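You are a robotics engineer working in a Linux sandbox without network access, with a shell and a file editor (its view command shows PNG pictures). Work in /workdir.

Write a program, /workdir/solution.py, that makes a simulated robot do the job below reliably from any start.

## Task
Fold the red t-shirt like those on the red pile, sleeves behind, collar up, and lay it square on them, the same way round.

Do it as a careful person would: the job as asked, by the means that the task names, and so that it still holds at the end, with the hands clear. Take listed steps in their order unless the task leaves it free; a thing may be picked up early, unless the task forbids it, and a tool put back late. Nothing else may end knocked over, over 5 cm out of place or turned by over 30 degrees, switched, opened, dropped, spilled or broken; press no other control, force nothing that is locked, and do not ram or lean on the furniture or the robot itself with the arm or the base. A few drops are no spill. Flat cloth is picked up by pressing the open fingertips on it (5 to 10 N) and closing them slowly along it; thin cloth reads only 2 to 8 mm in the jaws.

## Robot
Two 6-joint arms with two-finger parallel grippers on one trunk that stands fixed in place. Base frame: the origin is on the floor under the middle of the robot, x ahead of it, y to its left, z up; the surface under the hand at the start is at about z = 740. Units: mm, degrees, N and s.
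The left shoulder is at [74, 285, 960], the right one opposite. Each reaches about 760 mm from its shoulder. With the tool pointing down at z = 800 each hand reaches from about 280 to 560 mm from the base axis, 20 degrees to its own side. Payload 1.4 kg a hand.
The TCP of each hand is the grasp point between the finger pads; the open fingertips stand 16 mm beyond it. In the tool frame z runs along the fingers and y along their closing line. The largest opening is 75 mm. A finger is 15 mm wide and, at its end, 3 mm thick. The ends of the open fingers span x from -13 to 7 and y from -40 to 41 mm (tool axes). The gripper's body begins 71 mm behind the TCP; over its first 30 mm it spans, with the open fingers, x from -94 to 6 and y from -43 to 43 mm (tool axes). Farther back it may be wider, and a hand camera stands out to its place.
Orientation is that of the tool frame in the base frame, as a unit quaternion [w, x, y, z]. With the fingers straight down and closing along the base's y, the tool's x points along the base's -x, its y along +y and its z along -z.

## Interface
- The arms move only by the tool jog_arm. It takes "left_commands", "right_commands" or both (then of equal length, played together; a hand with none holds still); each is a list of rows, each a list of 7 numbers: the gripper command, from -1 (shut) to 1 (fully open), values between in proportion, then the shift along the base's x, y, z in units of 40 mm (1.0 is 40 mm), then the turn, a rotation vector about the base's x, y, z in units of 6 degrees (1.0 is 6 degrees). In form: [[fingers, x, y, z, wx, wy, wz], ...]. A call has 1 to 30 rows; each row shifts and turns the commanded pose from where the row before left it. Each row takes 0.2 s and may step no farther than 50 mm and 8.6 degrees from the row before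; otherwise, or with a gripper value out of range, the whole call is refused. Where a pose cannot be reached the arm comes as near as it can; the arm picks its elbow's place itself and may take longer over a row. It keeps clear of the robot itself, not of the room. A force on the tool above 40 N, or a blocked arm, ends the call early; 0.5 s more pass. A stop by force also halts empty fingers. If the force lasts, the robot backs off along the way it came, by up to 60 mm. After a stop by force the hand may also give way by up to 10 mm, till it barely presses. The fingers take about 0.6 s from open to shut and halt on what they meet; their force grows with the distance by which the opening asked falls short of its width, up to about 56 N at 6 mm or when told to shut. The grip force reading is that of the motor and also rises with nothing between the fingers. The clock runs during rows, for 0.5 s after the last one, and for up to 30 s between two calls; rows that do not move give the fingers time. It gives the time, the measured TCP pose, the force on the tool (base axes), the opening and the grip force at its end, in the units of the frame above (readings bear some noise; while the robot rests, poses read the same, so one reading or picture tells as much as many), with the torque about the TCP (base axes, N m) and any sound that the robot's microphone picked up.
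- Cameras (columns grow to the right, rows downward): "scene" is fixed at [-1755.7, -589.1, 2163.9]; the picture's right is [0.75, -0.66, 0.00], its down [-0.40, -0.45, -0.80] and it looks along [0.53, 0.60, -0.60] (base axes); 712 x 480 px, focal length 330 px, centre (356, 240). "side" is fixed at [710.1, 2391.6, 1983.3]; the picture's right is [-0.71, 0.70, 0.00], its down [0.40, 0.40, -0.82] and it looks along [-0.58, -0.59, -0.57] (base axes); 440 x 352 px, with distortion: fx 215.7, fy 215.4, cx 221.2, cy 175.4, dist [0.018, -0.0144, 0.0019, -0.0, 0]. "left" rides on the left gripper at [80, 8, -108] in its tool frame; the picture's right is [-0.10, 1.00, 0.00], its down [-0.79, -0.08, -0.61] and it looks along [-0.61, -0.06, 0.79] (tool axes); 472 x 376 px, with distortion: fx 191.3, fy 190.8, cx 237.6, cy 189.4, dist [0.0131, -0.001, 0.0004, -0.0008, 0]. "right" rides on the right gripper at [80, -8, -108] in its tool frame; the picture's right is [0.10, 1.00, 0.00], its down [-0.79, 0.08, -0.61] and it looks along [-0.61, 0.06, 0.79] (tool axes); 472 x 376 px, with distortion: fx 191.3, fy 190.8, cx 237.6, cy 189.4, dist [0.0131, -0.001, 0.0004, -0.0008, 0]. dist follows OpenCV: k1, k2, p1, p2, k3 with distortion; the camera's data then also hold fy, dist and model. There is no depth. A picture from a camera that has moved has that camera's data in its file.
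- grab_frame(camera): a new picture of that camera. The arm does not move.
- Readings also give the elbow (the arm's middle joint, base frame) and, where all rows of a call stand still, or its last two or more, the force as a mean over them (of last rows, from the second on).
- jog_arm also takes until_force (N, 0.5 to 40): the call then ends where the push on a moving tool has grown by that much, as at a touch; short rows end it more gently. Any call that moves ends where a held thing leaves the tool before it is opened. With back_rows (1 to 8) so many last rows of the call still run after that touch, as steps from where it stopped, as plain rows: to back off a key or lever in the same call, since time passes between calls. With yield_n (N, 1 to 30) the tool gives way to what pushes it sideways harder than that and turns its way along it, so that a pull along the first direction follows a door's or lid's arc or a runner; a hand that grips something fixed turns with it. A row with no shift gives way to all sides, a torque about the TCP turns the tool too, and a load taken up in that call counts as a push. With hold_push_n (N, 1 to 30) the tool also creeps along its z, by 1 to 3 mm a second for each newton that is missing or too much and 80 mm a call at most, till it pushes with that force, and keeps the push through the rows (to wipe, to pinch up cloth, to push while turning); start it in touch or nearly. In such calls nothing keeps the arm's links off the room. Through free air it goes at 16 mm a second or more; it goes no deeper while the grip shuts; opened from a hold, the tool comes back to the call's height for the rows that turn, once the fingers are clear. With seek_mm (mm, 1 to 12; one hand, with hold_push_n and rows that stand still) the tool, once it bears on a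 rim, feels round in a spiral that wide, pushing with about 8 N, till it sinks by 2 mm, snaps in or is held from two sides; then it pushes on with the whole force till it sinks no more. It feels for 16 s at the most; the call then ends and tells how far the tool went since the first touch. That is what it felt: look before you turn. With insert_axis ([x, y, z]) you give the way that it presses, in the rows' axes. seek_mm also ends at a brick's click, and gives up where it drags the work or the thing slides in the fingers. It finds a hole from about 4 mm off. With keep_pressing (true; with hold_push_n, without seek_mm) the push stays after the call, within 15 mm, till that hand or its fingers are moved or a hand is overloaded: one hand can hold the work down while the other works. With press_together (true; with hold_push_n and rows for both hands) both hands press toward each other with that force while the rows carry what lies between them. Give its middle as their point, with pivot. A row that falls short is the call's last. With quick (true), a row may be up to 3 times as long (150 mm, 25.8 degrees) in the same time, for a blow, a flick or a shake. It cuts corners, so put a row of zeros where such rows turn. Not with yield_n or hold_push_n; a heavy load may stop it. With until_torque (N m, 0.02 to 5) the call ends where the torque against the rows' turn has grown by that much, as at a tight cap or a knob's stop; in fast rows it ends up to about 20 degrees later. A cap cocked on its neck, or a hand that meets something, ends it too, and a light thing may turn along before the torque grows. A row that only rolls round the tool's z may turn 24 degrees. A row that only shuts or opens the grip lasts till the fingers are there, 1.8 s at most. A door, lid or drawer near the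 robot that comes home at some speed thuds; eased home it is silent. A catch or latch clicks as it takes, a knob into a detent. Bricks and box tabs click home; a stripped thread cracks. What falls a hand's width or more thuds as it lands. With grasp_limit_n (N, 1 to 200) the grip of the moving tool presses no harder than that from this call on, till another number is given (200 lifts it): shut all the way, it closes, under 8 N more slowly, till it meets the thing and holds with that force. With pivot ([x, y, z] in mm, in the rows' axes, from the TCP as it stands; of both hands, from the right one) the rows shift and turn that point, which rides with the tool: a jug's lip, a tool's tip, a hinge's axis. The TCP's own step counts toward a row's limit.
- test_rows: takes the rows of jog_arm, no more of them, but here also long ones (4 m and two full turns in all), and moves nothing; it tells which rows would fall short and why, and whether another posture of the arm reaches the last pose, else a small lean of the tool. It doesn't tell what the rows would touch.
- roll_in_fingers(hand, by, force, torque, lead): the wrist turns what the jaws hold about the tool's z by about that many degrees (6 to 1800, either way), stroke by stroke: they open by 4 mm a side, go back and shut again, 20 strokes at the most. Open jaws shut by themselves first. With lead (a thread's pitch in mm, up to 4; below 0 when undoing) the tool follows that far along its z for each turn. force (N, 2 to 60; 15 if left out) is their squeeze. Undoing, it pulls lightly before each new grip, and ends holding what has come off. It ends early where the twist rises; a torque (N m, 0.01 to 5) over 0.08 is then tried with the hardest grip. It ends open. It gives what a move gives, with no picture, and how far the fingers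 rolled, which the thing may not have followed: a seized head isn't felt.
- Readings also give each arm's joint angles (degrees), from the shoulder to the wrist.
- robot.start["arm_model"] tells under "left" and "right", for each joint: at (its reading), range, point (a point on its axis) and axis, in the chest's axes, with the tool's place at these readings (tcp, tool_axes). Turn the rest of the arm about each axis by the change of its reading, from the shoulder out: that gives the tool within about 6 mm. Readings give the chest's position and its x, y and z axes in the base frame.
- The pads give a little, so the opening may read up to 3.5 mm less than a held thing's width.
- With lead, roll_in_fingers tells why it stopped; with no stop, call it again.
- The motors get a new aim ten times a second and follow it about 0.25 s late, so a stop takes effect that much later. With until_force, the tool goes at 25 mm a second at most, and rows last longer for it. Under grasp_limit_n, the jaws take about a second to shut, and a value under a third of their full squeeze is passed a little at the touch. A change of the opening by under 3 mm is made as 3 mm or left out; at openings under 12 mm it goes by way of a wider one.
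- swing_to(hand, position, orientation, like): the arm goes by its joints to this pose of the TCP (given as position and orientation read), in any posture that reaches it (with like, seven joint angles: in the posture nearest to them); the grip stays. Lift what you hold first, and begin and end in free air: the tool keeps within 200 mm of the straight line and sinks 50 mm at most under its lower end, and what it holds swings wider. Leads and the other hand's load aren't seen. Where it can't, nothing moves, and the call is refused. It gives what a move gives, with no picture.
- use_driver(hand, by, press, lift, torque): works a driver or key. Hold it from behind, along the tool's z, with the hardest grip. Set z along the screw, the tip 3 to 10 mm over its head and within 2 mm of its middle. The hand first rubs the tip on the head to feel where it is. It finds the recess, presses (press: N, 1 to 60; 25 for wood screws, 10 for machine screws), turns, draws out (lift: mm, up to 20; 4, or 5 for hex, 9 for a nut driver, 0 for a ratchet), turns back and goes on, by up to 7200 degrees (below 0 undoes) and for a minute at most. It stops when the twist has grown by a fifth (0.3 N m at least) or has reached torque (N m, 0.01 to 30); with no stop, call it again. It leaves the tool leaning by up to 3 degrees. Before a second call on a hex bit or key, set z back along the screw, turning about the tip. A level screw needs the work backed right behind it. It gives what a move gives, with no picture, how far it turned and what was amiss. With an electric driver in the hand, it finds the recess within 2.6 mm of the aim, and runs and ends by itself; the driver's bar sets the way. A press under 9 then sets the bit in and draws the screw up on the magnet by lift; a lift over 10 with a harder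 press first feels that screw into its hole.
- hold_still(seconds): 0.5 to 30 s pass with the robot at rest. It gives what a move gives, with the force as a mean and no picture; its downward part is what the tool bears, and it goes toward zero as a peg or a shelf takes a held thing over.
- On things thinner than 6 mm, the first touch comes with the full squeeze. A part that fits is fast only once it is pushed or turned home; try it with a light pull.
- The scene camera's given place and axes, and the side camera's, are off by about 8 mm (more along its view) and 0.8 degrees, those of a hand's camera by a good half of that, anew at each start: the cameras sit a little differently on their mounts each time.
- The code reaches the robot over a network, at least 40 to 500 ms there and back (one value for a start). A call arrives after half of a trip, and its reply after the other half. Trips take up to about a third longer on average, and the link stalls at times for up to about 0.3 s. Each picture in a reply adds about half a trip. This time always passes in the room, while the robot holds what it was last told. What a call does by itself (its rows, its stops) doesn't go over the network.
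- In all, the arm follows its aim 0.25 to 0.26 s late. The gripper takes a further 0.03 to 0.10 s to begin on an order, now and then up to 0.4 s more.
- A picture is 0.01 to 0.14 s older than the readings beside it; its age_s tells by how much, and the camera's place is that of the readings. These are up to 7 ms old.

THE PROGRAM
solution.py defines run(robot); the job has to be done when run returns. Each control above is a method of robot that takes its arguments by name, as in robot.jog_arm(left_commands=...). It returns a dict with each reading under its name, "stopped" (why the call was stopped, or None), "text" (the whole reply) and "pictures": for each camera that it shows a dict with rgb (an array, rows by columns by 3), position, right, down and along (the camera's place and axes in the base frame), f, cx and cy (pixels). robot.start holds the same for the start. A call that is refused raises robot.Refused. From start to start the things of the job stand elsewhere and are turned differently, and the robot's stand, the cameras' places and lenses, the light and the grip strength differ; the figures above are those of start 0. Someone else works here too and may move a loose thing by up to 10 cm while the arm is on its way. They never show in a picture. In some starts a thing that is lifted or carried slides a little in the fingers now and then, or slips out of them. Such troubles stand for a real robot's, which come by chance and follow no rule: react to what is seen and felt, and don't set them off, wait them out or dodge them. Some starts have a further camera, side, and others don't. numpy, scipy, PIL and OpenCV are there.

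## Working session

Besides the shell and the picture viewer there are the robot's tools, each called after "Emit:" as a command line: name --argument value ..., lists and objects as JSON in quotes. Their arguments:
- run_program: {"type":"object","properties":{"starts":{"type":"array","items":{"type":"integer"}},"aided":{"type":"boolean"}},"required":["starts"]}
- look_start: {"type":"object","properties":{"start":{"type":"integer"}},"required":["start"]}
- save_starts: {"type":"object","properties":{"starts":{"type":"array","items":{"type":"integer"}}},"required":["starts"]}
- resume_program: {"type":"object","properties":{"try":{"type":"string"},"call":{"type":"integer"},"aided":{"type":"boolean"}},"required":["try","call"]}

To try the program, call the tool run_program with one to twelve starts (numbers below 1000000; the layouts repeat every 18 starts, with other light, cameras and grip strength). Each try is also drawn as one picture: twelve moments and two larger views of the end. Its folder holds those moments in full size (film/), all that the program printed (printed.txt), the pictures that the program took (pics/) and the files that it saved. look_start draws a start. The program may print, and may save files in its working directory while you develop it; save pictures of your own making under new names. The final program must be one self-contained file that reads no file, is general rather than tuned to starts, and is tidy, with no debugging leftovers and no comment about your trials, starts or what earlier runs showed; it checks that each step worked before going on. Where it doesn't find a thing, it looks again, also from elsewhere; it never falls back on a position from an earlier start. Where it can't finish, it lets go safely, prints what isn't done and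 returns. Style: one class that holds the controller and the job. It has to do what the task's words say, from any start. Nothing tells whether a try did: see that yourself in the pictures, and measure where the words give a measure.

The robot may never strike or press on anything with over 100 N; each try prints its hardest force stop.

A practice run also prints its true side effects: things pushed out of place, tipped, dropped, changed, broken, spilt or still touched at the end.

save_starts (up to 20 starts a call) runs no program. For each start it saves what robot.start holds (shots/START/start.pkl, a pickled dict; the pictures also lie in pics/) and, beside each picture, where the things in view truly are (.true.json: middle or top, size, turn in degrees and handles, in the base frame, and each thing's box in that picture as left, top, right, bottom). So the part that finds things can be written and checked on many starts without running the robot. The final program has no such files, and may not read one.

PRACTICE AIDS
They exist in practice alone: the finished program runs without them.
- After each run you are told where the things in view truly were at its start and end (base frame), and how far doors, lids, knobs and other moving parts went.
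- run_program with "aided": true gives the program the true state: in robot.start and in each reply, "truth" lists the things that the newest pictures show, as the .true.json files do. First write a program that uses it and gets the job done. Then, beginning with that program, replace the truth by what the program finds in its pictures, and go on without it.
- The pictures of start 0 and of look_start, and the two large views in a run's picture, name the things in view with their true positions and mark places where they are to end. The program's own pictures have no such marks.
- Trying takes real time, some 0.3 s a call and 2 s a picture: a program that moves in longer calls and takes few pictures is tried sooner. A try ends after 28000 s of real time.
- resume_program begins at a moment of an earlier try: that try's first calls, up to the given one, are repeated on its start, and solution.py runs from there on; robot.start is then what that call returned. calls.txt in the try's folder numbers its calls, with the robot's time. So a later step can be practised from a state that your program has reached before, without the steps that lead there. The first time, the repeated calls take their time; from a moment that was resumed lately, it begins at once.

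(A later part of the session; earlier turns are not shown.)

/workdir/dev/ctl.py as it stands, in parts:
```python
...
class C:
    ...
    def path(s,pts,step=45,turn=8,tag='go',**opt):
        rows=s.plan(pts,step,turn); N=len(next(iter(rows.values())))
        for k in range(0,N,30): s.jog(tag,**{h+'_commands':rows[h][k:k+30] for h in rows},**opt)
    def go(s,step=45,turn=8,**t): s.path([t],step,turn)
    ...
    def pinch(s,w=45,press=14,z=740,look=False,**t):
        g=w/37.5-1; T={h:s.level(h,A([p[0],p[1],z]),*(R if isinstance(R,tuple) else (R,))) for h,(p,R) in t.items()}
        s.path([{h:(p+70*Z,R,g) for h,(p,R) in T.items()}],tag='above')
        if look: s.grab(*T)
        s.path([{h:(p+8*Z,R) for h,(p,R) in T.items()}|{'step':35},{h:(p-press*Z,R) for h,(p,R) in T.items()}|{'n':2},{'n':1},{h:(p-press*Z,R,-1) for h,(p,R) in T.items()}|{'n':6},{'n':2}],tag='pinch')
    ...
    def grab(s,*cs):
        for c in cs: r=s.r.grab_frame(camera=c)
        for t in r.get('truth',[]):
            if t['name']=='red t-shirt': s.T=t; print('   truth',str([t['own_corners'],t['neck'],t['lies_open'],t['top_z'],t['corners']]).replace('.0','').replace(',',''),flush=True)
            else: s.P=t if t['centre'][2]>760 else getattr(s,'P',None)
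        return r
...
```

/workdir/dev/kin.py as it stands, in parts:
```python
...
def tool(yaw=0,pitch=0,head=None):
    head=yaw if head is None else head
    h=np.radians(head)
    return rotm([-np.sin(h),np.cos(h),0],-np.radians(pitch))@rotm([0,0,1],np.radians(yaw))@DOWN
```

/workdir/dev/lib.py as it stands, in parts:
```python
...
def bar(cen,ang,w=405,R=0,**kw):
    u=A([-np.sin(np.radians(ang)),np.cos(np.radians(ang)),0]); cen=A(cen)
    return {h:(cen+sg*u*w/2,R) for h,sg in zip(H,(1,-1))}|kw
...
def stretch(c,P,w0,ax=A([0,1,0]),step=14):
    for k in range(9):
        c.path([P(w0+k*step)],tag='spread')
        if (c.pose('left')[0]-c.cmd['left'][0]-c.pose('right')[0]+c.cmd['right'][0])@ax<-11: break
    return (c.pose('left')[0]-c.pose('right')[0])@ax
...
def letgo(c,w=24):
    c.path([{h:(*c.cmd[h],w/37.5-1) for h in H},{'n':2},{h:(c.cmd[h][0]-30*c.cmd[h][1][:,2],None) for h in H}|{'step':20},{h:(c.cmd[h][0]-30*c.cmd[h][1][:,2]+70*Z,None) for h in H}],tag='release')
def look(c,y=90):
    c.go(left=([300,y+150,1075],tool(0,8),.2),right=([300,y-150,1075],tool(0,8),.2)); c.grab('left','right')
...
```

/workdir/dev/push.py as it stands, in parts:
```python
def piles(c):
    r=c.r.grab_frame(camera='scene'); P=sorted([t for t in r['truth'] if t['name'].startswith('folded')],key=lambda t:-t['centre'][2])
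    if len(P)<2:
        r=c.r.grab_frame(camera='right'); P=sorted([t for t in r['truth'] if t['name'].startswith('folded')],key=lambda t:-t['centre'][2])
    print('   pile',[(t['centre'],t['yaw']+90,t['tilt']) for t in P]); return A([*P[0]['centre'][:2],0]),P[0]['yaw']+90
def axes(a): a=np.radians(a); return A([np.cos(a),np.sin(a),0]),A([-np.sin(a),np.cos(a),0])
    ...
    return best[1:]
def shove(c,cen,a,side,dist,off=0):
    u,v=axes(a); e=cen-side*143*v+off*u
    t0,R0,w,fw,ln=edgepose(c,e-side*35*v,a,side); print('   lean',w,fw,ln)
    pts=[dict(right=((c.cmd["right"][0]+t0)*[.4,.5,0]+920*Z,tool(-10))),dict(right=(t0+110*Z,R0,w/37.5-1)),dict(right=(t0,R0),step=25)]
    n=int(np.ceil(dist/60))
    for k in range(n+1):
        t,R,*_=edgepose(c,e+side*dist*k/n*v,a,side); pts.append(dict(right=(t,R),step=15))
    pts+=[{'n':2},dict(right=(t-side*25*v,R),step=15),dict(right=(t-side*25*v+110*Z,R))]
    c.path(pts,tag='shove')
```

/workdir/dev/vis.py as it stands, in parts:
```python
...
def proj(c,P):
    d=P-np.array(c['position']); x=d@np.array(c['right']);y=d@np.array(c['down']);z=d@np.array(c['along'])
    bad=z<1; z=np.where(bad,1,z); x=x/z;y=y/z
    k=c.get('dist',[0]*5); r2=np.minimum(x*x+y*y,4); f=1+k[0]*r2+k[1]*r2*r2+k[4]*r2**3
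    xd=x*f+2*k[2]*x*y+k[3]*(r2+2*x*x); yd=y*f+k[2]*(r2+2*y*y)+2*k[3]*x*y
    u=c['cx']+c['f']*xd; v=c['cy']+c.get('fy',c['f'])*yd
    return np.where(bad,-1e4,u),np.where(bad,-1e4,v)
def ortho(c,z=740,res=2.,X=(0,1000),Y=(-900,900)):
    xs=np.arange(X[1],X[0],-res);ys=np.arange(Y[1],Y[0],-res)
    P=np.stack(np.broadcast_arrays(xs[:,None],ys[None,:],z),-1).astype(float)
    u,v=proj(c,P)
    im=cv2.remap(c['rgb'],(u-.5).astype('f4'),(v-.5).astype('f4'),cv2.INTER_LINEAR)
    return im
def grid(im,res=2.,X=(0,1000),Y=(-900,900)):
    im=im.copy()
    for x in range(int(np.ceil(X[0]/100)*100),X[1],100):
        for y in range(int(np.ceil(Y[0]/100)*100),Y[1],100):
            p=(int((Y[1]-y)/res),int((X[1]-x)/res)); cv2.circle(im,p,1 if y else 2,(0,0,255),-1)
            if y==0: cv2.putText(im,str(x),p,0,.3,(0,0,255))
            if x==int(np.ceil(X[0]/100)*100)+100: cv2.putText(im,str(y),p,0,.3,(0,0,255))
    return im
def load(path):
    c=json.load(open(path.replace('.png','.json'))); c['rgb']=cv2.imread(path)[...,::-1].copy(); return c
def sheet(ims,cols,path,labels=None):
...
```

```bash
cd /workdir; for d in runs/017_*; do echo $d; cut -c1-140 $d/log.txt; done
```

```text
runs/017_start10
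   pile [([486.0, -451.0, 769.0], 19.0, 0), ([486.0, -448.0, 749.0], 16.0, 0)]
go rt 3 t 2.7  r [ 348 -398  950] e[-2  2  0] F[-4  2 -2] w75.0 g0.1
   lean 75 0 24
shove rt 9 t 9.8  r [ 516 -532  763] e[   9  -19 -107] F[10 -7 -1] w75.0 g0.1
shove rt 5 t 12.3  r [ 507 -512  866] e[ 0  1 -4] F[-5  2 -1] w75.0 g0.0
   pile [([466.0, -366.0, 769.0], 17.0, 0), ([466.0, -375.0, 749.0], 16.0, 0)]
   lean 75 0 0
shove rt 13 t 19.5  r [ 420 -211  762] e[ -24   83 -108] F[2 1 0] w75.0 g0.1
shove rt 8 t 23.4  r [ 444 -292  867] e[-1  2 -3] F[-3 -1 -1] w75.0 g0.0
   pile [([489.0, -449.0, 769.0], 15.0, 0), ([489.0, -450.0, 749.0], 15.0, 0)]
runs/017_start3
   pile [([464.0, -454.0, 769.0], 2.0, 0), ([470.0, -449.0, 749.0], -1.0, 0)]
go rt 2 t 2.4  r [ 349 -398  949] e[-1  2 -1] F[-2  1 -1] w75.0 g0.0
go rt 4 t 5.4  r [ 467 -454  792] e[ 3 -0 15] F[-2  1  6] w75.0 g0.0
go rt 6 t 7.6  r [ 472 -417  792] e[ 10 -23  15] F[ 1 -5  7] w75.0 g0.1
go rt 2 t 8.8  r [ 458 -400  888] e[-4 -6 -6] F[-3  2 -2] w75.0 g0.3
   pile [([465.0, -431.0, 769.0], -1.0, 0), ([470.0, -438.0, 749.0], -3.0, 0)]
runs/017_start5
   pile [([413.0, -582.0, 769.0], 8.0, 0), ([416.0, -570.0, 749.0], 6.0, 0)]
go rt 2 t 2.6  r [ 349 -399  949] e[-1  1 -1] F[-1  1 -1] w74.9 g0.0
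   lean 75 4 24
shove rt 10 t 9.8  r [ 430 -686  772] e[  8 -40 -98] F[ 6 -8  1] w74.9 g0.1
shove rt 7 t 12.6  r [ 422 -645  864] e[-0  2 -6] F[-5  4 -2] w74.9 g0.0
   pile [([401.0, -498.0, 769.0], 11.0, 0), ([405.0, -499.0, 749.0], 9.0, 0)]
   lean 75 0 0
shove rt 15 t 19.9  r [ 369 -327  762] e[ -18   97 -108] F[-1  1  2] w74.9 g0.0
shove rt 26 t 24.1  r [ 385 -424  867] e[-2  0 -3] F[-0  0 -2] w74.9 g0.1
   pile [([418.0, -585.0, 769.0], 11.0, 0), ([420.0, -577.0, 749.0], 9.0, 0)]
runs/017_start9
   pile [([561.0, -520.0, 769.0], -1.0, 0), ([567.0, -519.0, 749.0], -4.0, 0)]
go rt 2 t 2.4  r [ 350 -399  951] e[-0  1  1] F[-6  2 -2] w75.0 g0.0
   lean 32.16184840179396 20 24
shove rt 10 t 9.8  r [ 553 -636  771] e[  -7  -58 -101] F[-10   4   1] w32.7 g0.0
shove rt 7 t 12.8  r [ 559 -578  869] e[-1  0 -2] F[ 8 -3  0] w32.7 g0.1
   pile [([576.0, -423.0, 769.0], -4.0, 0), ([577.0, -438.0, 749.0], -5.0, 0)]
   lean 75 0 0
shove rt 8 t 19.8  r [ 589 -249  766] e[   7   99 -104] F[-2  0  0] w74.7 g0.1
shove rt 8 t 23.9  r [ 581 -349  868] e[-0 -1 -2] F[10 -1  0] w74.7 g0.0
   pile [([567.0, -504.0, 769.0], -6.0, 0), ([570.0, -510.0, 749.0], -6.0, 0)]
```

```bash
cd /workdir/dev; python - <<'E'
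s=open('push.py').read()
s=s.replace("def shove(c,cen,a,side,dist,off=0):\n    u,v=axes(a); e=cen-side*143*v+off*u","def shove(c,cen,a,side,goal):\n    u,v=axes(a); D=goal-cen; dist=np.linalg.norm(D); e=cen-side*143*v-D@u/abs(D@v)*143*u")
s=s.replace("e+side*dist*k/n*v,a,side)","e+D*k/n,a,side)").replace("step=15))\n    pts+=","step=20))\n    pts+=")
open('push.py','w').write(s)
E
cat > e.py <<'E'
def lay(c,near,a,z0,w,Lh=375):
    u,v=axes(a); B=lambda d,z,pit,**kw: bar(near+d*u+(z0+z)*Z,a,w,(a-90,pit),**kw)
    c.path([B(Lh+10,Lh+45,72),{'n':3}]); c.grab('scene','side')
    c.path([B(Lh+5,Lh+5,70,step=20),B(170,180,38,step=30),B(35,52,25,step=30),B(5,32,22,step=15)])
    letgo(c)
def job(c):
    if 'start' not in os.getcwd(): look(c,70)
    m=A([410,30,740]); u=A([0,1,0.]); v=A([1,0,0.])
    c.pinch(left=(m-120*v,0),right=(m+120*v,0),w=40,look=True)
    c.path([dict(left=(m-120*v+120*Z,(0,10)),right=(m+120*v+120*Z,(0,20))),bar([m[0]+20,m[1]+40,1000],85,240,(-5,30)),bar([m[0]+40,m[1]+40,1160],70,240,(-20,50)),bar([520,130,1160],35,240,(-55,60)),bar([580,190,1160],0,240,(-90,70))])
    w=stretch(c,lambda w:bar([580,190,1160],0,w,(-90,70)),244,step=7)
    lay(c,A([240,190,0]),0,740,w)
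    c.go(left=([300,330,1075],tool(0,8),.2),right=([300,50,1075],tool(0,8),.2)); c.grab('left','right')
    c0,a0=piles(c)
    shove(c,c0,a0,1,A([450,-135,0])); c1,a1=piles(c)
    if 'start' not in os.getcwd(): c1=A([450,-135,0])
    c.go(right=([300,-100,1075],tool(0,8),.2)); c.grab('right')
    c.pinch(left=([256,310],-90),right=([256,70],-70),w=36,look=True)
    c.path([bar([300,190,900],0,240,(-85,25)),bar([480,170,1150],0,240,(-90,60)),bar([520,100,1200],0,240,(-90,65))])
    w=stretch(c,lambda w:bar([520,100,1200],0,w,(-90,65)),244,step=7)
    u,v=axes(a1); lay(c,c1-186*u+12*u,a1,779,w,365)
    c.go(left=([300,130,1075],tool(0,8),.2),right=([300,-150,1075],tool(0,8),.2)); c.grab('left','right','scene')
    c.go(left=([300,330,1075],tool(0,8),.2))
    c1,a1=piles(c)
    if 'start' not in os.getcwd(): c1=A([450,-135,0])
    shove(c,c1,a1,-1,c0); piles(c)
    c.go(right=([270,c0[1],1075],tool(0,8),.2)); c.grab('right','scene')
E
cd ..; sh mk; cd dev; for s in 8; do V=1 S=$s python fake.py $s | grep -v NOTE| cut -c1-170; done
```

```text
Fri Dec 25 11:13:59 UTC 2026

== start 8
[4: 213 192 288] go rt 0 t 1.3  l [ 300  220 1075] e[0 0 0] F[0 1 0] w45.0 g0.1 r [ 300  -80 1075] e[0 0 0] F[ 0 -0 -0] w45.0 g0.0
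   truth [[[377 392 743] [556 69 742] [570 -59 741] [509 -137 741]] [304 -204 746] 0.32 799 [[575 -124 755] [386 400 747] [336 384 753] [317 -247 755]]]
[8: -18 80 121] above rt 0 t 3.4  l [290  30 826] e[0 0 0] F[0 1 0] w40.0 g0.1 r [523  30 828] e[0 0 0] F[ 0 -0 -0] w40.0 g0.0
   truth [[[377 392 743] [556 69 742] [570 -59 741] [509 -137 741]] [304 -204 746] 0.32 799 [[575 -124 755] [386 400 747] [336 384 753] [317 -247 755]]]
[13: -9 72 37] pinch rt 0 t 6.5  l [290  30 742] e[0 0 0] F[0 1 0] w0.0 g0.1 r [523  30 744] e[0 0 0] F[ 0 -0 -0] w0.0 g0.0
[24: -0 68 78] go rt 0 t 11.8  l [ 580  310 1160] e[0 0 0] F[0 1 0] w0.0 g0.1 r [ 580   70 1160] e[0 0 0] F[ 0 -0 -0] w0.0 g0.0
[1: 120 255 382] spread rt 0 t 12.5  l [ 580  312 1160] e[0 0 0] F[0 1 0] w0.0 g0.1 r [ 580   68 1160] e[0 0 0] F[ 0 -0 -0] w0.0 g0.0
[1: 126 256 382] spread rt 0 t 13.2  l [ 580  315 1160] e[0 0 0] F[0 1 0] w0.0 g0.1 r [ 580   64 1160] e[0 0 0] F[ 0 -0 -0] w0.0 g0.0
[1: 131 257 382] spread rt 0 t 13.9  l [ 580  319 1160] e[0 0 0] F[0 1 0] w0.0 g0.1 r [ 580   61 1160] e[0 0 0] F[ 0 -0 -0] w0.0 g0.0
[1: 136 258 382] spread rt 0 t 14.6  l [ 580  322 1160] e[0 0 0] F[0 1 0] w0.0 g0.1 r [ 580   57 1160] e[0 0 0] F[ 0 -0 -0] w0.0 g0.0
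[1: 142 259 382] spread rt 0 t 15.3  l [ 580  326 1160] e[0 0 0] F[0 1 0] w0.0 g0.1 r [ 580   54 1160] e[0 0 0] F[ 0 -0 -0] w0.0 g0.0
[1: 147 259 382] spread rt 0 t 16.0  l [ 580  329 1160] e[0 0 0] F[0 1 0] w0.0 g0.1 r [ 580   50 1160] e[0 0 0] F[ 0 -0 -0] w0.0 g0.0
[1: 153 260 382] spread rt 0 t 16.7  l [ 580  333 1160] e[0 0 0] F[0 1 0] w0.0 g0.1 r [ 580   47 1160] e[0 0 0] F[ 0 -0 -0] w0.0 g0.0
[1: 158 261 382] spread rt 0 t 17.4  l [ 580  336 1160] e[0 0 0] F[0 1 0] w0.0 g0.1 r [ 580   43 1160] e[0 0 0] F[ 0 -0 -0] w0.0 g0.0
[1: 164 262 382] spread rt 0 t 18.1  l [ 580  340 1160] e[0 0 0] F[0 1 0] w0.0 g0.1 r [ 580   40 1160] e[0 0 0] F[ 0 -0 -0] w0.0 g0.0
[4: 160 250 379] go rt 0 t 19.4  l [ 625  340 1160] e[0 0 0] F[0 1 0] w0.0 g0.1 r [ 625   40 1160] e[0 0 0] F[ 0 -0 -0] w0.0 g0.0
   truth [[[377 392 743] [556 69 742] [570 -59 741] [509 -137 741]] [304 -204 746] 0.32 799 [[575 -124 755] [386 400 747] [336 384 753] [317 -247 755]]]
[23: 146 42 44] go rt 0 t 24.5  l [245 340 772] e[0 0 0] F[0 1 0] w0.0 g0.1 r [245  40 772] e[0 0 0] F[ 0 -0 -0] w0.0 g0.0
[7: 146 40 43] release rt 0 t 26.4  l [236 337 870] e[0 0 0] F[0 1 0] w24.0 g0.1 r [246  28 870] e[0 0 0] F[ 0 -0 -0] w24.0 g0.0
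[12: 153 81 161] go rt 0 t 29.3  l [ 300  330 1075] e[0 0 0] F[0 1 0] w45.0 g0.1 r [ 300   50 1075] e[0 0 0] F[ 0 -0 -0] w45.0 g0.0
   truth [[[377 392 743] [556 69 742] [570 -59 741] [509 -137 741]] [304 -204 746] 0.32 799 [[575 -124 755] [386 400 747] [336 384 753] [317 -247 755]]]
   pile [([406.0, -487.0, 769.0], 7.0, 0), ([409.0, -476.0, 749.0], 5.0, 0)]
   lean 75 0 8
[30: 238 133 55] shove rt 0 t 35.8  r [ 398 -562  760] e[ -37 -249 -110] F[ 0 -0 -0] w75.0 g0.0
[21: 510 215 55] shove rt 0 t 40.5  r [ 436 -313  870] e[0 0 0] F[ 0 -0 -0] w75.0 g0.0
   pile [([406.0, -487.0, 769.0], 7.0, 0), ([409.0, -476.0, 749.0], 5.0, 0)]
[11: 337 224 184] go rt 0 t 43.2  r [ 300 -100 1075] e[0 0 0] F[ 0 -0 -0] w45.0 g0.0
   truth [[[377 392 743] [556 69 742] [570 -59 741] [509 -137 741]] [304 -204 746] 0.32 799 [[575 -124 755] [386 400 747] [336 384 753] [317 -247 755]]]
[12: 83 64 121] above rt 0 t 46.1  l [256 310 826] e[0 0 0] F[0 1 0] w36.0 g0.1 r [256  70 826] e[0 0 0] F[ 0 -0 -0] w36.0 g0.0
   truth [[[377 392 743] [556 69 742] [570 -59 741] [509 -137 741]] [304 -204 746] 0.32 799 [[575 -124 755] [386 400 747] [336 384 753] [317 -247 755]]]
[13: 83 54 37] pinch rt 0 t 49.2  l [256 310 742] e[0 0 0] F[0 1 0] w0.0 g0.1 r [256  70 742] e[0 0 0] F[ 0 -0 -0] w0.0 g0.0
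[15: 82 67 66] go rt 0 t 52.7  l [ 520  220 1200] e[0 0 0] F[0 1 0] w0.0 g0.1 r [ 520  -20 1200] e[0 0 0] F[ 0 -0 -0] w0.0 g0.0
[1: 128 277 428] spread rt 0 t 53.4  l [ 520  222 1200] e[0 0 0] F[0 1 0] w0.0 g0.1 r [ 520  -22 1200] e[0 0 0] F[ 0 -0 -0] w0.0 g0.0
[1: 133 278 428] spread rt 0 t 54.1  l [ 520  225 1200] e[0 0 0] F[0 1 0] w0.0 g0.1 r [ 520  -26 1200] e[0 0 0] F[ 0 -0 -0] w0.0 g0.0
[1: 139 278 428] spread rt 0 t 54.8  l [ 520  229 1200] e[0 0 0] F[0 1 0] w0.0 g0.1 r [ 520  -29 1200] e[0 0 0] F[ 0 -0 -0] w0.0 g0.0
[1: 144 278 428] spread rt 0 t 55.5  l [ 520  232 1200] e[0 0 0] F[0 1 0] w0.0 g0.1 r [ 520  -33 1200] e[0 0 0] F[ 0 -0 -0] w0.0 g0.0
[1: 150 278 428] spread rt 0 t 56.2  l [ 520  236 1200] e[0 0 0] F[0 1 0] w0.0 g0.1 r [ 520  -36 1200] e[0 0 0] F[ 0 -0 -0] w0.0 g0.0
[1: 155 279 428] spread rt 0 t 56.9  l [ 520  239 1200] e[0 0 0] F[0 1 0] w0.0 g0.1 r [ 520  -40 1200] e[0 0 0] F[ 0 -0 -0] w0.0 g0.0
[1: 161 279 428] spread rt 0 t 57.6  l [ 520  243 1200] e[0 0 0] F[0 1 0] w0.0 g0.1 r [ 520  -43 1200] e[0 0 0] F[ 0 -0 -0] w0.0 g0.0
[1: 166 279 428] spread rt 0 t 58.3  l [ 520  246 1200] e[0 0 0] F[0 1 0] w0.0 g0.1 r [ 520  -47 1200] e[0 0 0] F[ 0 -0 -0] w0.0 g0.0
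[1: 171 280 428] spread rt 0 t 59.0  l [ 520  250 1200] e[0 0 0] F[0 1 0] w0.0 g0.1 r [ 520  -50 1200] e[0 0 0] F[ 0 -0 -0] w0.0 g0.0
[9: 145 247 416] go rt 0 t 61.3  l [ 631   38 1189] e[0 0 0] F[0 1 0] w0.0 g0.1 r [ 668 -259 1189] e[0 0 0] F[ 0 -0 -0] w0.0 g0.0
   truth [[[377 392 743] [556 69 742] [570 -59 741] [509 -137 741]] [304 -204 746] 0.32 799 [[575 -124 755] [386 400 747] [336 384 753] [317 -247 755]]]
[23: 125 88 102] go rt 0 t 66.4  l [264  -7 811] e[0 0 0] F[0 1 0] w0.0 g0.1 r [ 301 -304  811] e[0 0 0] F[ 0 -0 -0] w0.0 g0.0
[7: 125 88 102] release rt 0 t 68.3  l [258   3 909] e[0 0 0] F[0 1 0] w24.0 g0.1 r [ 289 -304  909] e[0 0 0] F[ 0 -0 -0] w24.0 g0.0
[11: 136 122 216] go rt 0 t 71.0  l [ 300  130 1075] e[0 0 0] F[0 1 0] w45.0 g0.1 r [ 300 -150 1075] e[0 0 0] F[ 0 -0 -0] w45.0 g0.0
   truth [[[377 392 743] [556 69 742] [570 -59 741] [509 -137 741]] [304 -204 746] 0.32 799 [[575 -124 755] [386 400 747] [336 384 753] [317 -247 755]]]
[5: 232 236 378] go rt 0 t 72.5  l [ 300  330 1075] e[0 0 0] F[0 1 0] w45.0 g0.1
   pile [([406.0, -487.0, 769.0], 7.0, 0), ([409.0, -476.0, 749.0], 5.0, 0)]
   lean 75 0 0
[30: 197 147 55] shove rt 0 t 79.0  r [458 -60 760] e[  37  249 -110] F[ 0 -0 -0] w75.0 g0.0
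[21: 326 211 55] shove rt 0 t 83.7  r [ 420 -309  870] e[0 0 0] F[ 0 -0 -0] w75.0 g0.0
   pile [([406.0, -487.0, 769.0], 7.0, 0), ([409.0, -476.0, 749.0], 5.0, 0)]
[13: 510 212 181] go rt 0 t 86.8  r [ 270 -487 1075] e[0 0 0] F[ 0 -0 -0] w45.0 g0.0
   truth [[[377 392 743] [556 69 742] [570 -59 741] [509 -137 741]] [304 -204 746] 0.32 799 [[575 -124 755] [386 400 747] [336 384 753] [317 -247 755]]]
```

```bash
cd /workdir/dev; python - <<'E'
s=open('e.py').read()
s=s.replace("left=(m-120*v,0),right=(m+120*v,0)","left=(m-120*v,12),right=(m+120*v,15)").replace("(0,10)),right=(m+120*v+120*Z,(0,20))","(12,10)),right=(m+120*v+120*Z,(15,20))").replace("(-5,30)","(8,30)").replace("(-20,50)","(-7,50)").replace("(-55,60)","(-42,60)").replace("(-90,70)","(-77,70)").replace("(a-90,pit)","(a+yw,pit)").replace("w,Lh=375","w,Lh=375,yw=-77").replace("779,w,365","779,w,365,-85")
s=s.replace("left=([256,310],-90),right=([256,70],-70)","left=([256,310],-85),right=([256,70],-65)").replace("(-90,60)","(-85,60)").replace("(-90,65)","(-85,65)")
open('e.py','w').write(s)
E
cd ..; sh mk; cd dev; for s in 8; do V=1 S=$s python fake.py $s | grep -v 'NOTE\|spread\|truth'| cut -c1-170|head -5; done
```

```text
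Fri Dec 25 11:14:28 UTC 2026

== start 8
[4: 213 192 288] go rt 0 t 1.3  l [ 300  220 1075] e[0 0 0] F[0 1 0] w45.0 g0.1 r [ 300  -80 1075] e[0 0 0] F[ 0 -0 -0] w45.0 g0.0
[8: 11 82 121] above rt 0 t 3.4  l [290  30 826] e[0 0 0] F[0 1 0] w40.0 g0.1 r [525  29 828] e[0 0 0] F[ 0 -0 -0] w40.0 g0.0
[13: 12 74 37] pinch rt 0 t 6.5  l [290  30 742] e[0 0 0] F[0 1 0] w0.0 g0.1 r [525  29 744] e[0 0 0] F[ 0 -0 -0] w0.0 g0.0
```

Emit:
resume_program --try "runs/013_start8" --call 49 --aided true

```text
start 8: the program crashed; ended at 159 s after 19 calls; force stops 0; side effects: none; picture: runs/018_start8/film.png
truly, at the start (base frame, mm): red t-shirt middle [425.0, 5.0, 756.0], its own corners (two of the hem, then the upper outer ends) [[377.0, 392.0, 743.0], [556.0, 69.0, 742.0], [570.0, -59.0, 741.0], [509.0, -137.0, 741.0]], the middle of its top edge [304.0, -204.0, 746.0], 32% lying open; folded red t-shirt middle [406.0, -487.0, 769.0], turned -83.0 degrees; folded red t-shirt middle [409.0, -476.0, 749.0], turned -85.0 degrees
truly, at the end (base frame, mm): red t-shirt middle [453.0, 203.0, 759.0], its own corners (two of the hem, then the upper outer ends) [[516.0, 363.0, 745.0], [474.0, 145.0, 744.0], [538.0, 81.0, 741.0], [538.0, 332.0, 741.0]], the middle of its top edge [658.0, 190.0, 769.0], 40% lying open
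Traceback (most recent call last):
  File "solution.py", line 163, in run
    try: job(C(robot))
         ~~~^^^^^^^^^^
  File "solution.py", line 237, in job
    c0,a0=piles(c)
          ~~~~~^^^
  File "solution.py", line 199, in piles
    print('   pile',[(t['centre'],t['yaw']+90,t['tilt']) for t in P]); return A([*P[0]['centre'][:2],0]),P[0]['yaw']+90
                                                                                  ~^^^
IndexError: list index out of range
```

```bash
cd /workdir; for d in runs/018_*; do echo $d; cut -c1-200 $d/log.txt; ls $d/pics | grep png; done
```

```text
runs/018_start8
above rt 3 t 130.2  l [289  32 831] e[-1  2  4] F[-2  1  1] w40.0 g0.1 r [524  32 830] e[-1  3  2] F[ 1  1 -0] w39.2 g0.1
   truth [[[353 -261 746] [497 -267 742] [374 269 762] [438 271 741]] [396 384 753] 0.53 779 [[280 -260 751] [548 -265 742] [545 372 754] [270 359 750]]]
pinch rt 36 t 135.3  l [293  24 758] e[ 3 -6 15] F[0 1 5] w2.2 g54.4 r [530  37 762] e[ 5  9 18] F[1 2 4] w2.2 g57.3
go rt 58 t 141.1  l [ 578  308 1154] e[-2 -2 -6] F[-5 -1 -4] w2.2 g54.5 r [ 581   71 1147] e[  1   1 -13] F[-2 -0 -3] w2.2 g56.7
spread rt 6 t 141.9  l [ 578  310 1154] e[-2 -2 -7] F[-1 -1 -1] w2.2 g54.8 r [ 580   71 1148] e[ -0   3 -13] F[3 1 0] w2.2 g57.0
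spread rt 6 t 142.8  l [ 579  312 1156] e[-1 -4 -4] F[-1 -0 -1] w2.2 g54.3 r [ 579   69 1148] e[ -1   4 -12] F[ 2  2 -0] w2.2 g57.1
spread rt 7 t 143.7  l [ 579  314 1155] e[-1 -5 -5] F[-1  0 -1] w2.2 g54.6 r [ 578   66 1148] e[ -2   5 -12] F[3 2 1] w2.2 g56.9
spread rt 7 t 144.5  l [ 579  316 1156] e[-1 -6 -4] F[ 1 -1  2] w2.2 g54.8 r [ 578   63 1148] e[ -2   6 -12] F[5 2 1] w2.2 g57.2
go rt 13 t 146.2  l [ 623  312 1155] e[-2 -4 -5] F[-2  0 -1] w2.2 g54.6 r [ 621   67 1154] e[-4  3 -6] F[-2 -0 -2] w2.2 g57.1
   truth [[[641 349 820] [591 146 853] [631 76 844] [647 332 824]] [705 157 744] 0.15 1154 [[702 23 847] [733 323 832] [621 362 831] [515 91 796]]]
go rt 51 t 152.2  l [253 314 777] e[ 8 -3  5] F[-1 -0  0] w2.2 g54.9 r [250  71 781] e[5 7 9] F[ 2  0 -0] w2.2 g57.0
release rt 25 t 154.8  l [233 314 870] e[-1 -1 -0] F[-1 -1 -0] w24.1 g0.2 r [242  52 869] e[-1  0 -1] F[-0 -0 -2] w24.1 g0.0
go rt 6 t 158.1  l [ 300  331 1077] e[-0  1  2] F[-1 -0 -0] w46.1 g0.1 r [ 299   50 1078] e[-1  1  3] F[-2 -2 -2] w46.1 g0.1
   truth [[[516 363 745] [474 145 744] [538 81 741] [538 332 741]] [658 190 769] 0.4 796 [[255 65 760] [578 2 754] [560 392 756] [246 326 756]]]
   pile []
064_right.png
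067_left.png
068_right.png
078_scene.png
079_side.png
084_left.png
085_right.png
086_scene.png
087_right.png
```

```bash
cd /workdir/dev; cat > tv.py <<'E'
import sys
from vis import *
# tv.py DIR name... : raw pictures beside their top views
d='/workdir/runs/'+sys.argv[1]; ims=[];lab=[]
for n in sys.argv[2:]:
    f=glob.glob(f'{d}/pics/{n}*.png')[0]; c=load(f); cam=f[:-4].split('_')[-1]
    if cam in('left','right'):
        y=int(c['position'][1]); kw=dict(res=1.3,X=(190,790),Y=(y-350,y+350)); ims.append(grid(ortho(c,755,**kw),**kw))
    else:
        u,v=proj(c,np.array([450,50,900.])); r=70 if cam=='scene' else 45; u=int(u);v=int(v); ims.append(cv2.resize(c['rgb'][max(v-r,0):v+r,max(u-r,0):u+r],(460,460),interpolation=cv2.INTER_CUBIC))
    lab.append(os.path.basename(f))
sheet(ims,min(len(ims),3),'/workdir/v/a.png',lab)
E
python tv.py 018_start8 078 079 084 085
```

```text
(no output)
```

View /workdir/v/a.png

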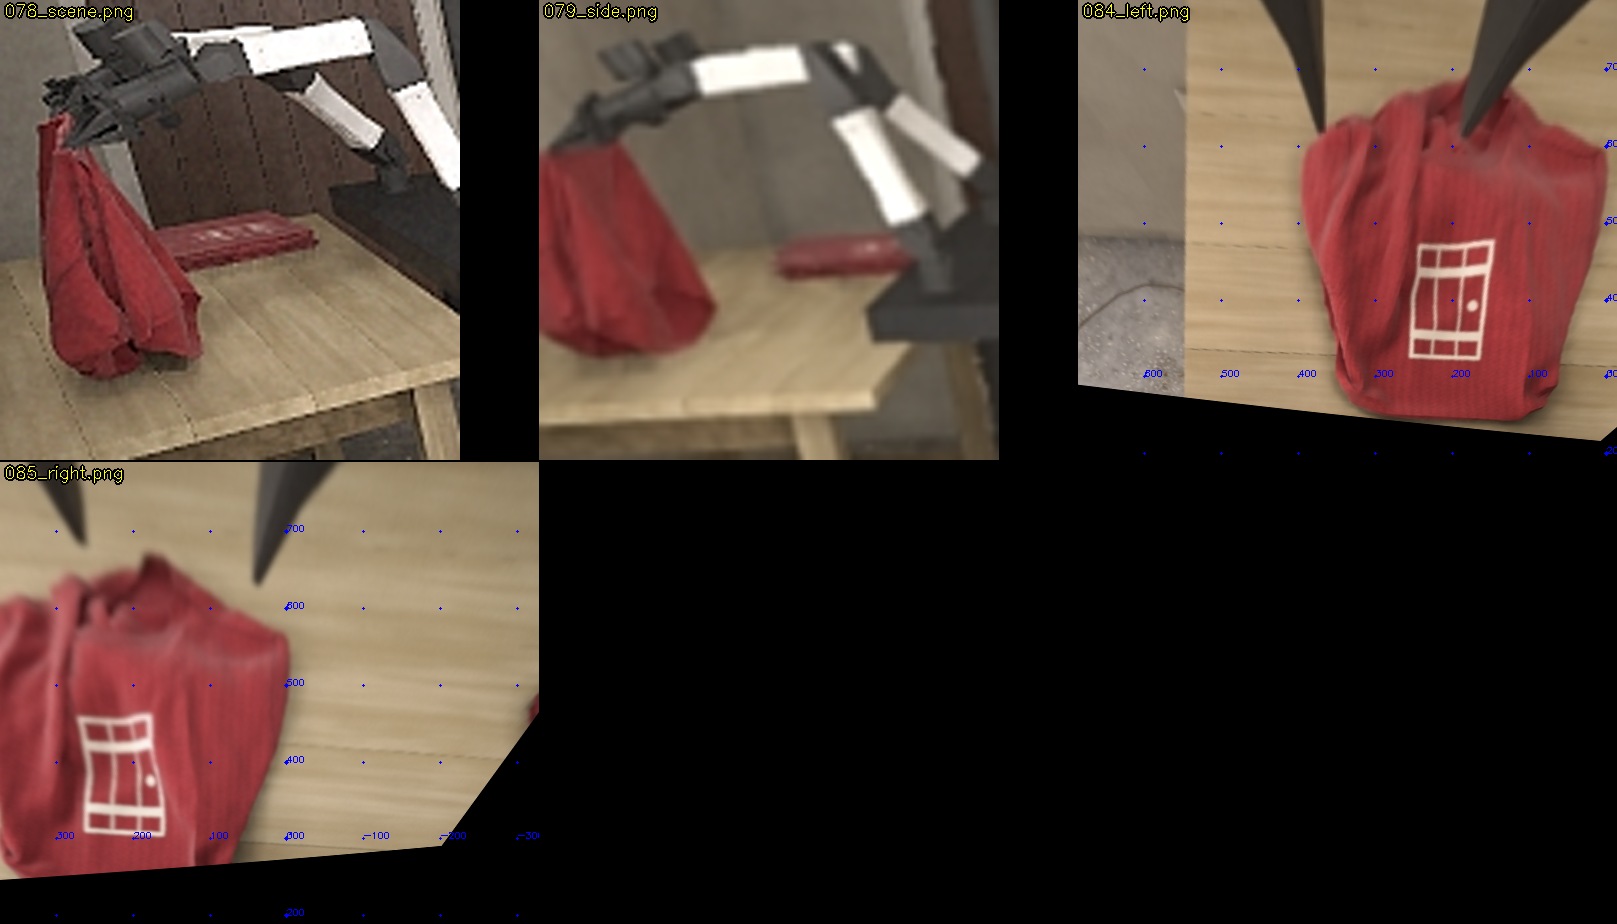

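```bash
cd /workdir/dev; python - <<'E'
from vis import *
ims=[];lab=[]
for d in sorted(glob.glob('/workdir/runs/013_*')+glob.glob('/workdir/runs/010_*')+glob.glob('/workdir/runs/009_*'))[2:]:
    fs=sorted(glob.glob(d+'/pics/*_left.png'))[1:2]
    for f in fs:
        c=load(f); kw=dict(res=2,X=(100,800),Y=(-350,550)); ims.append(grid(ortho(c,748,**kw),**kw)); lab.append(d[14:]+os.path.basename(f)[:-4])
sheet(ims[-12:],4,'/workdir/v/a.png',lab[-12:])
E
```

```text
(no output)
```

View /workdir/v/a.png

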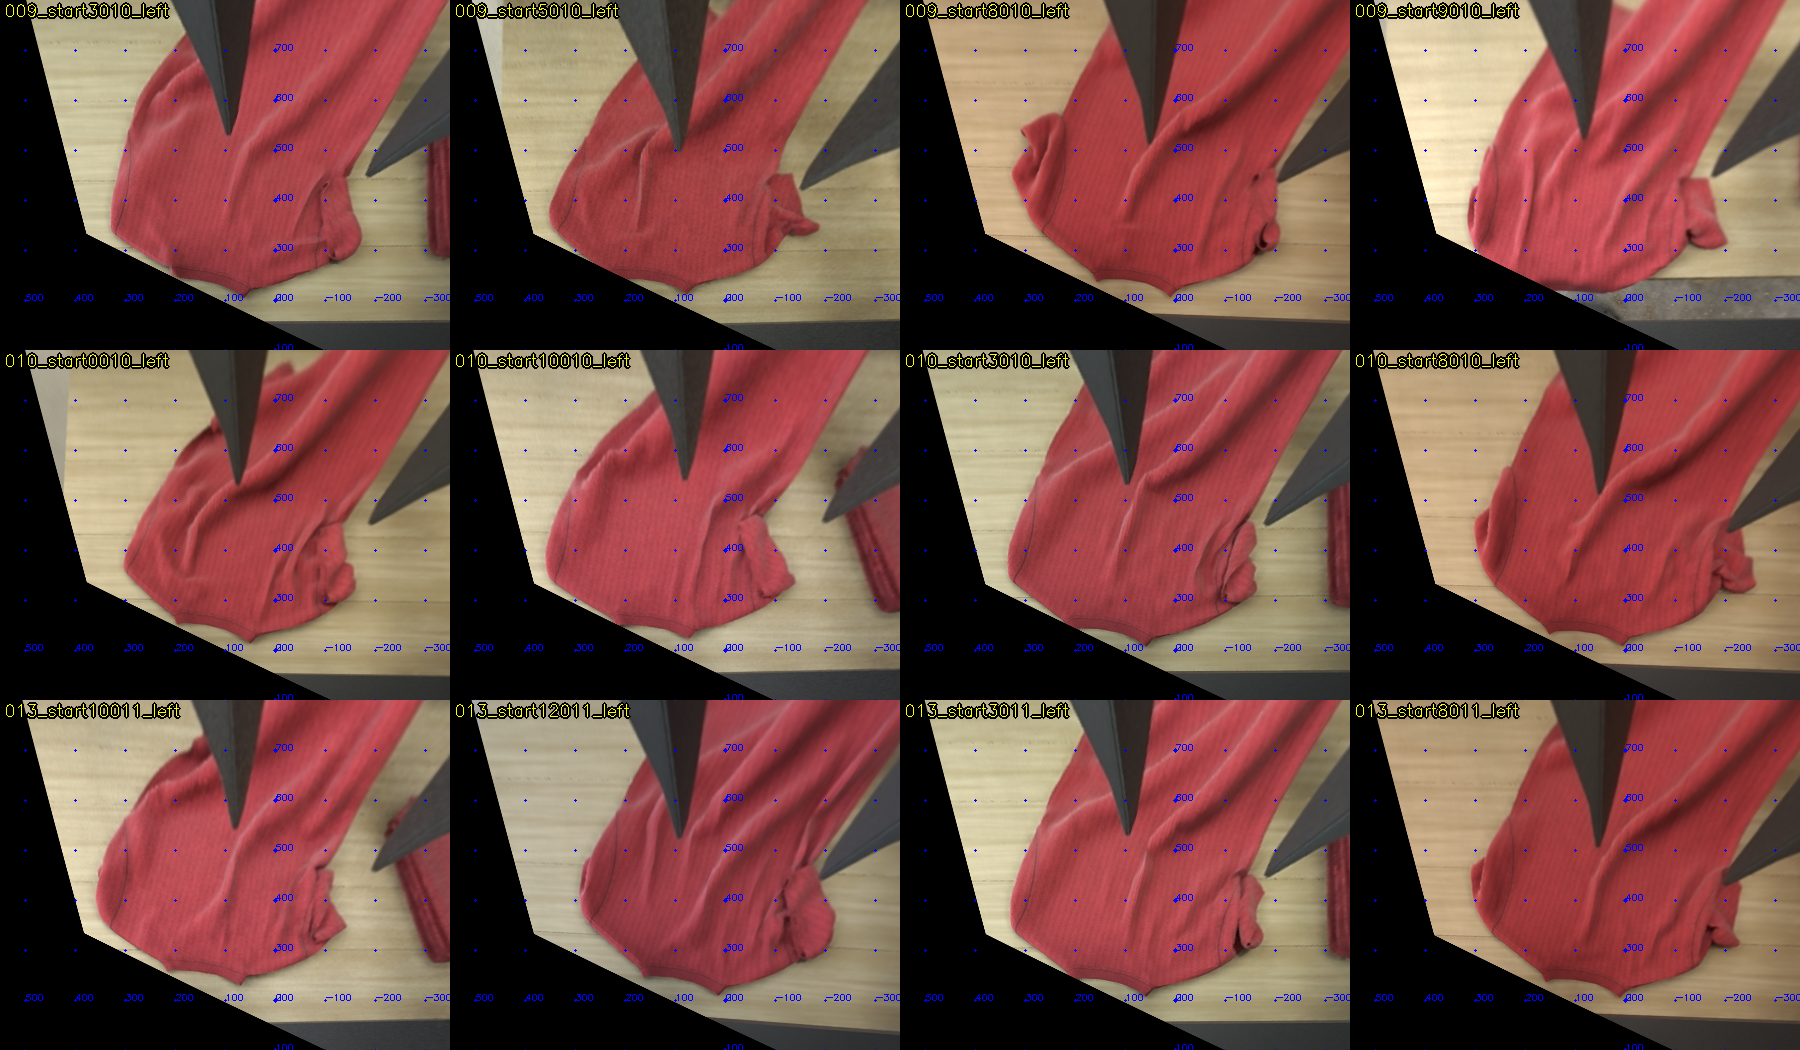

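```bash
cd /workdir/dev; cat > cal0.py <<'E'
import sys,pickle
from vis import *
from kin import *
d=pickle.load(open(f'/workdir/runs/016_start{sys.argv[1]}/cal.pkl','rb'))[1]
kw=dict(res=2.5,X=(100,1000),Y=(-800,650)); ims=[]
for i in (0,1,6,11,12,15):
    c=d[i][1]; o=ortho(c,**kw); lab=np.log(o.astype('f4')+4)
    g=lab.mean(2); b=cv2.GaussianBlur(g,(0,0),.8)-cv2.GaussianBlur(g,(0,0),5)
    ims+=[np.clip(128+b*2000,0,255).astype('u1')]
ims=[ortho(d[0][1],**kw),ortho(d[1][1],**kw),ortho(d[6][1],**kw)]+ims
sheet(ims,3,'/workdir/v/a.png')
E
python cal0.py 3
```

```text
(no output)
```

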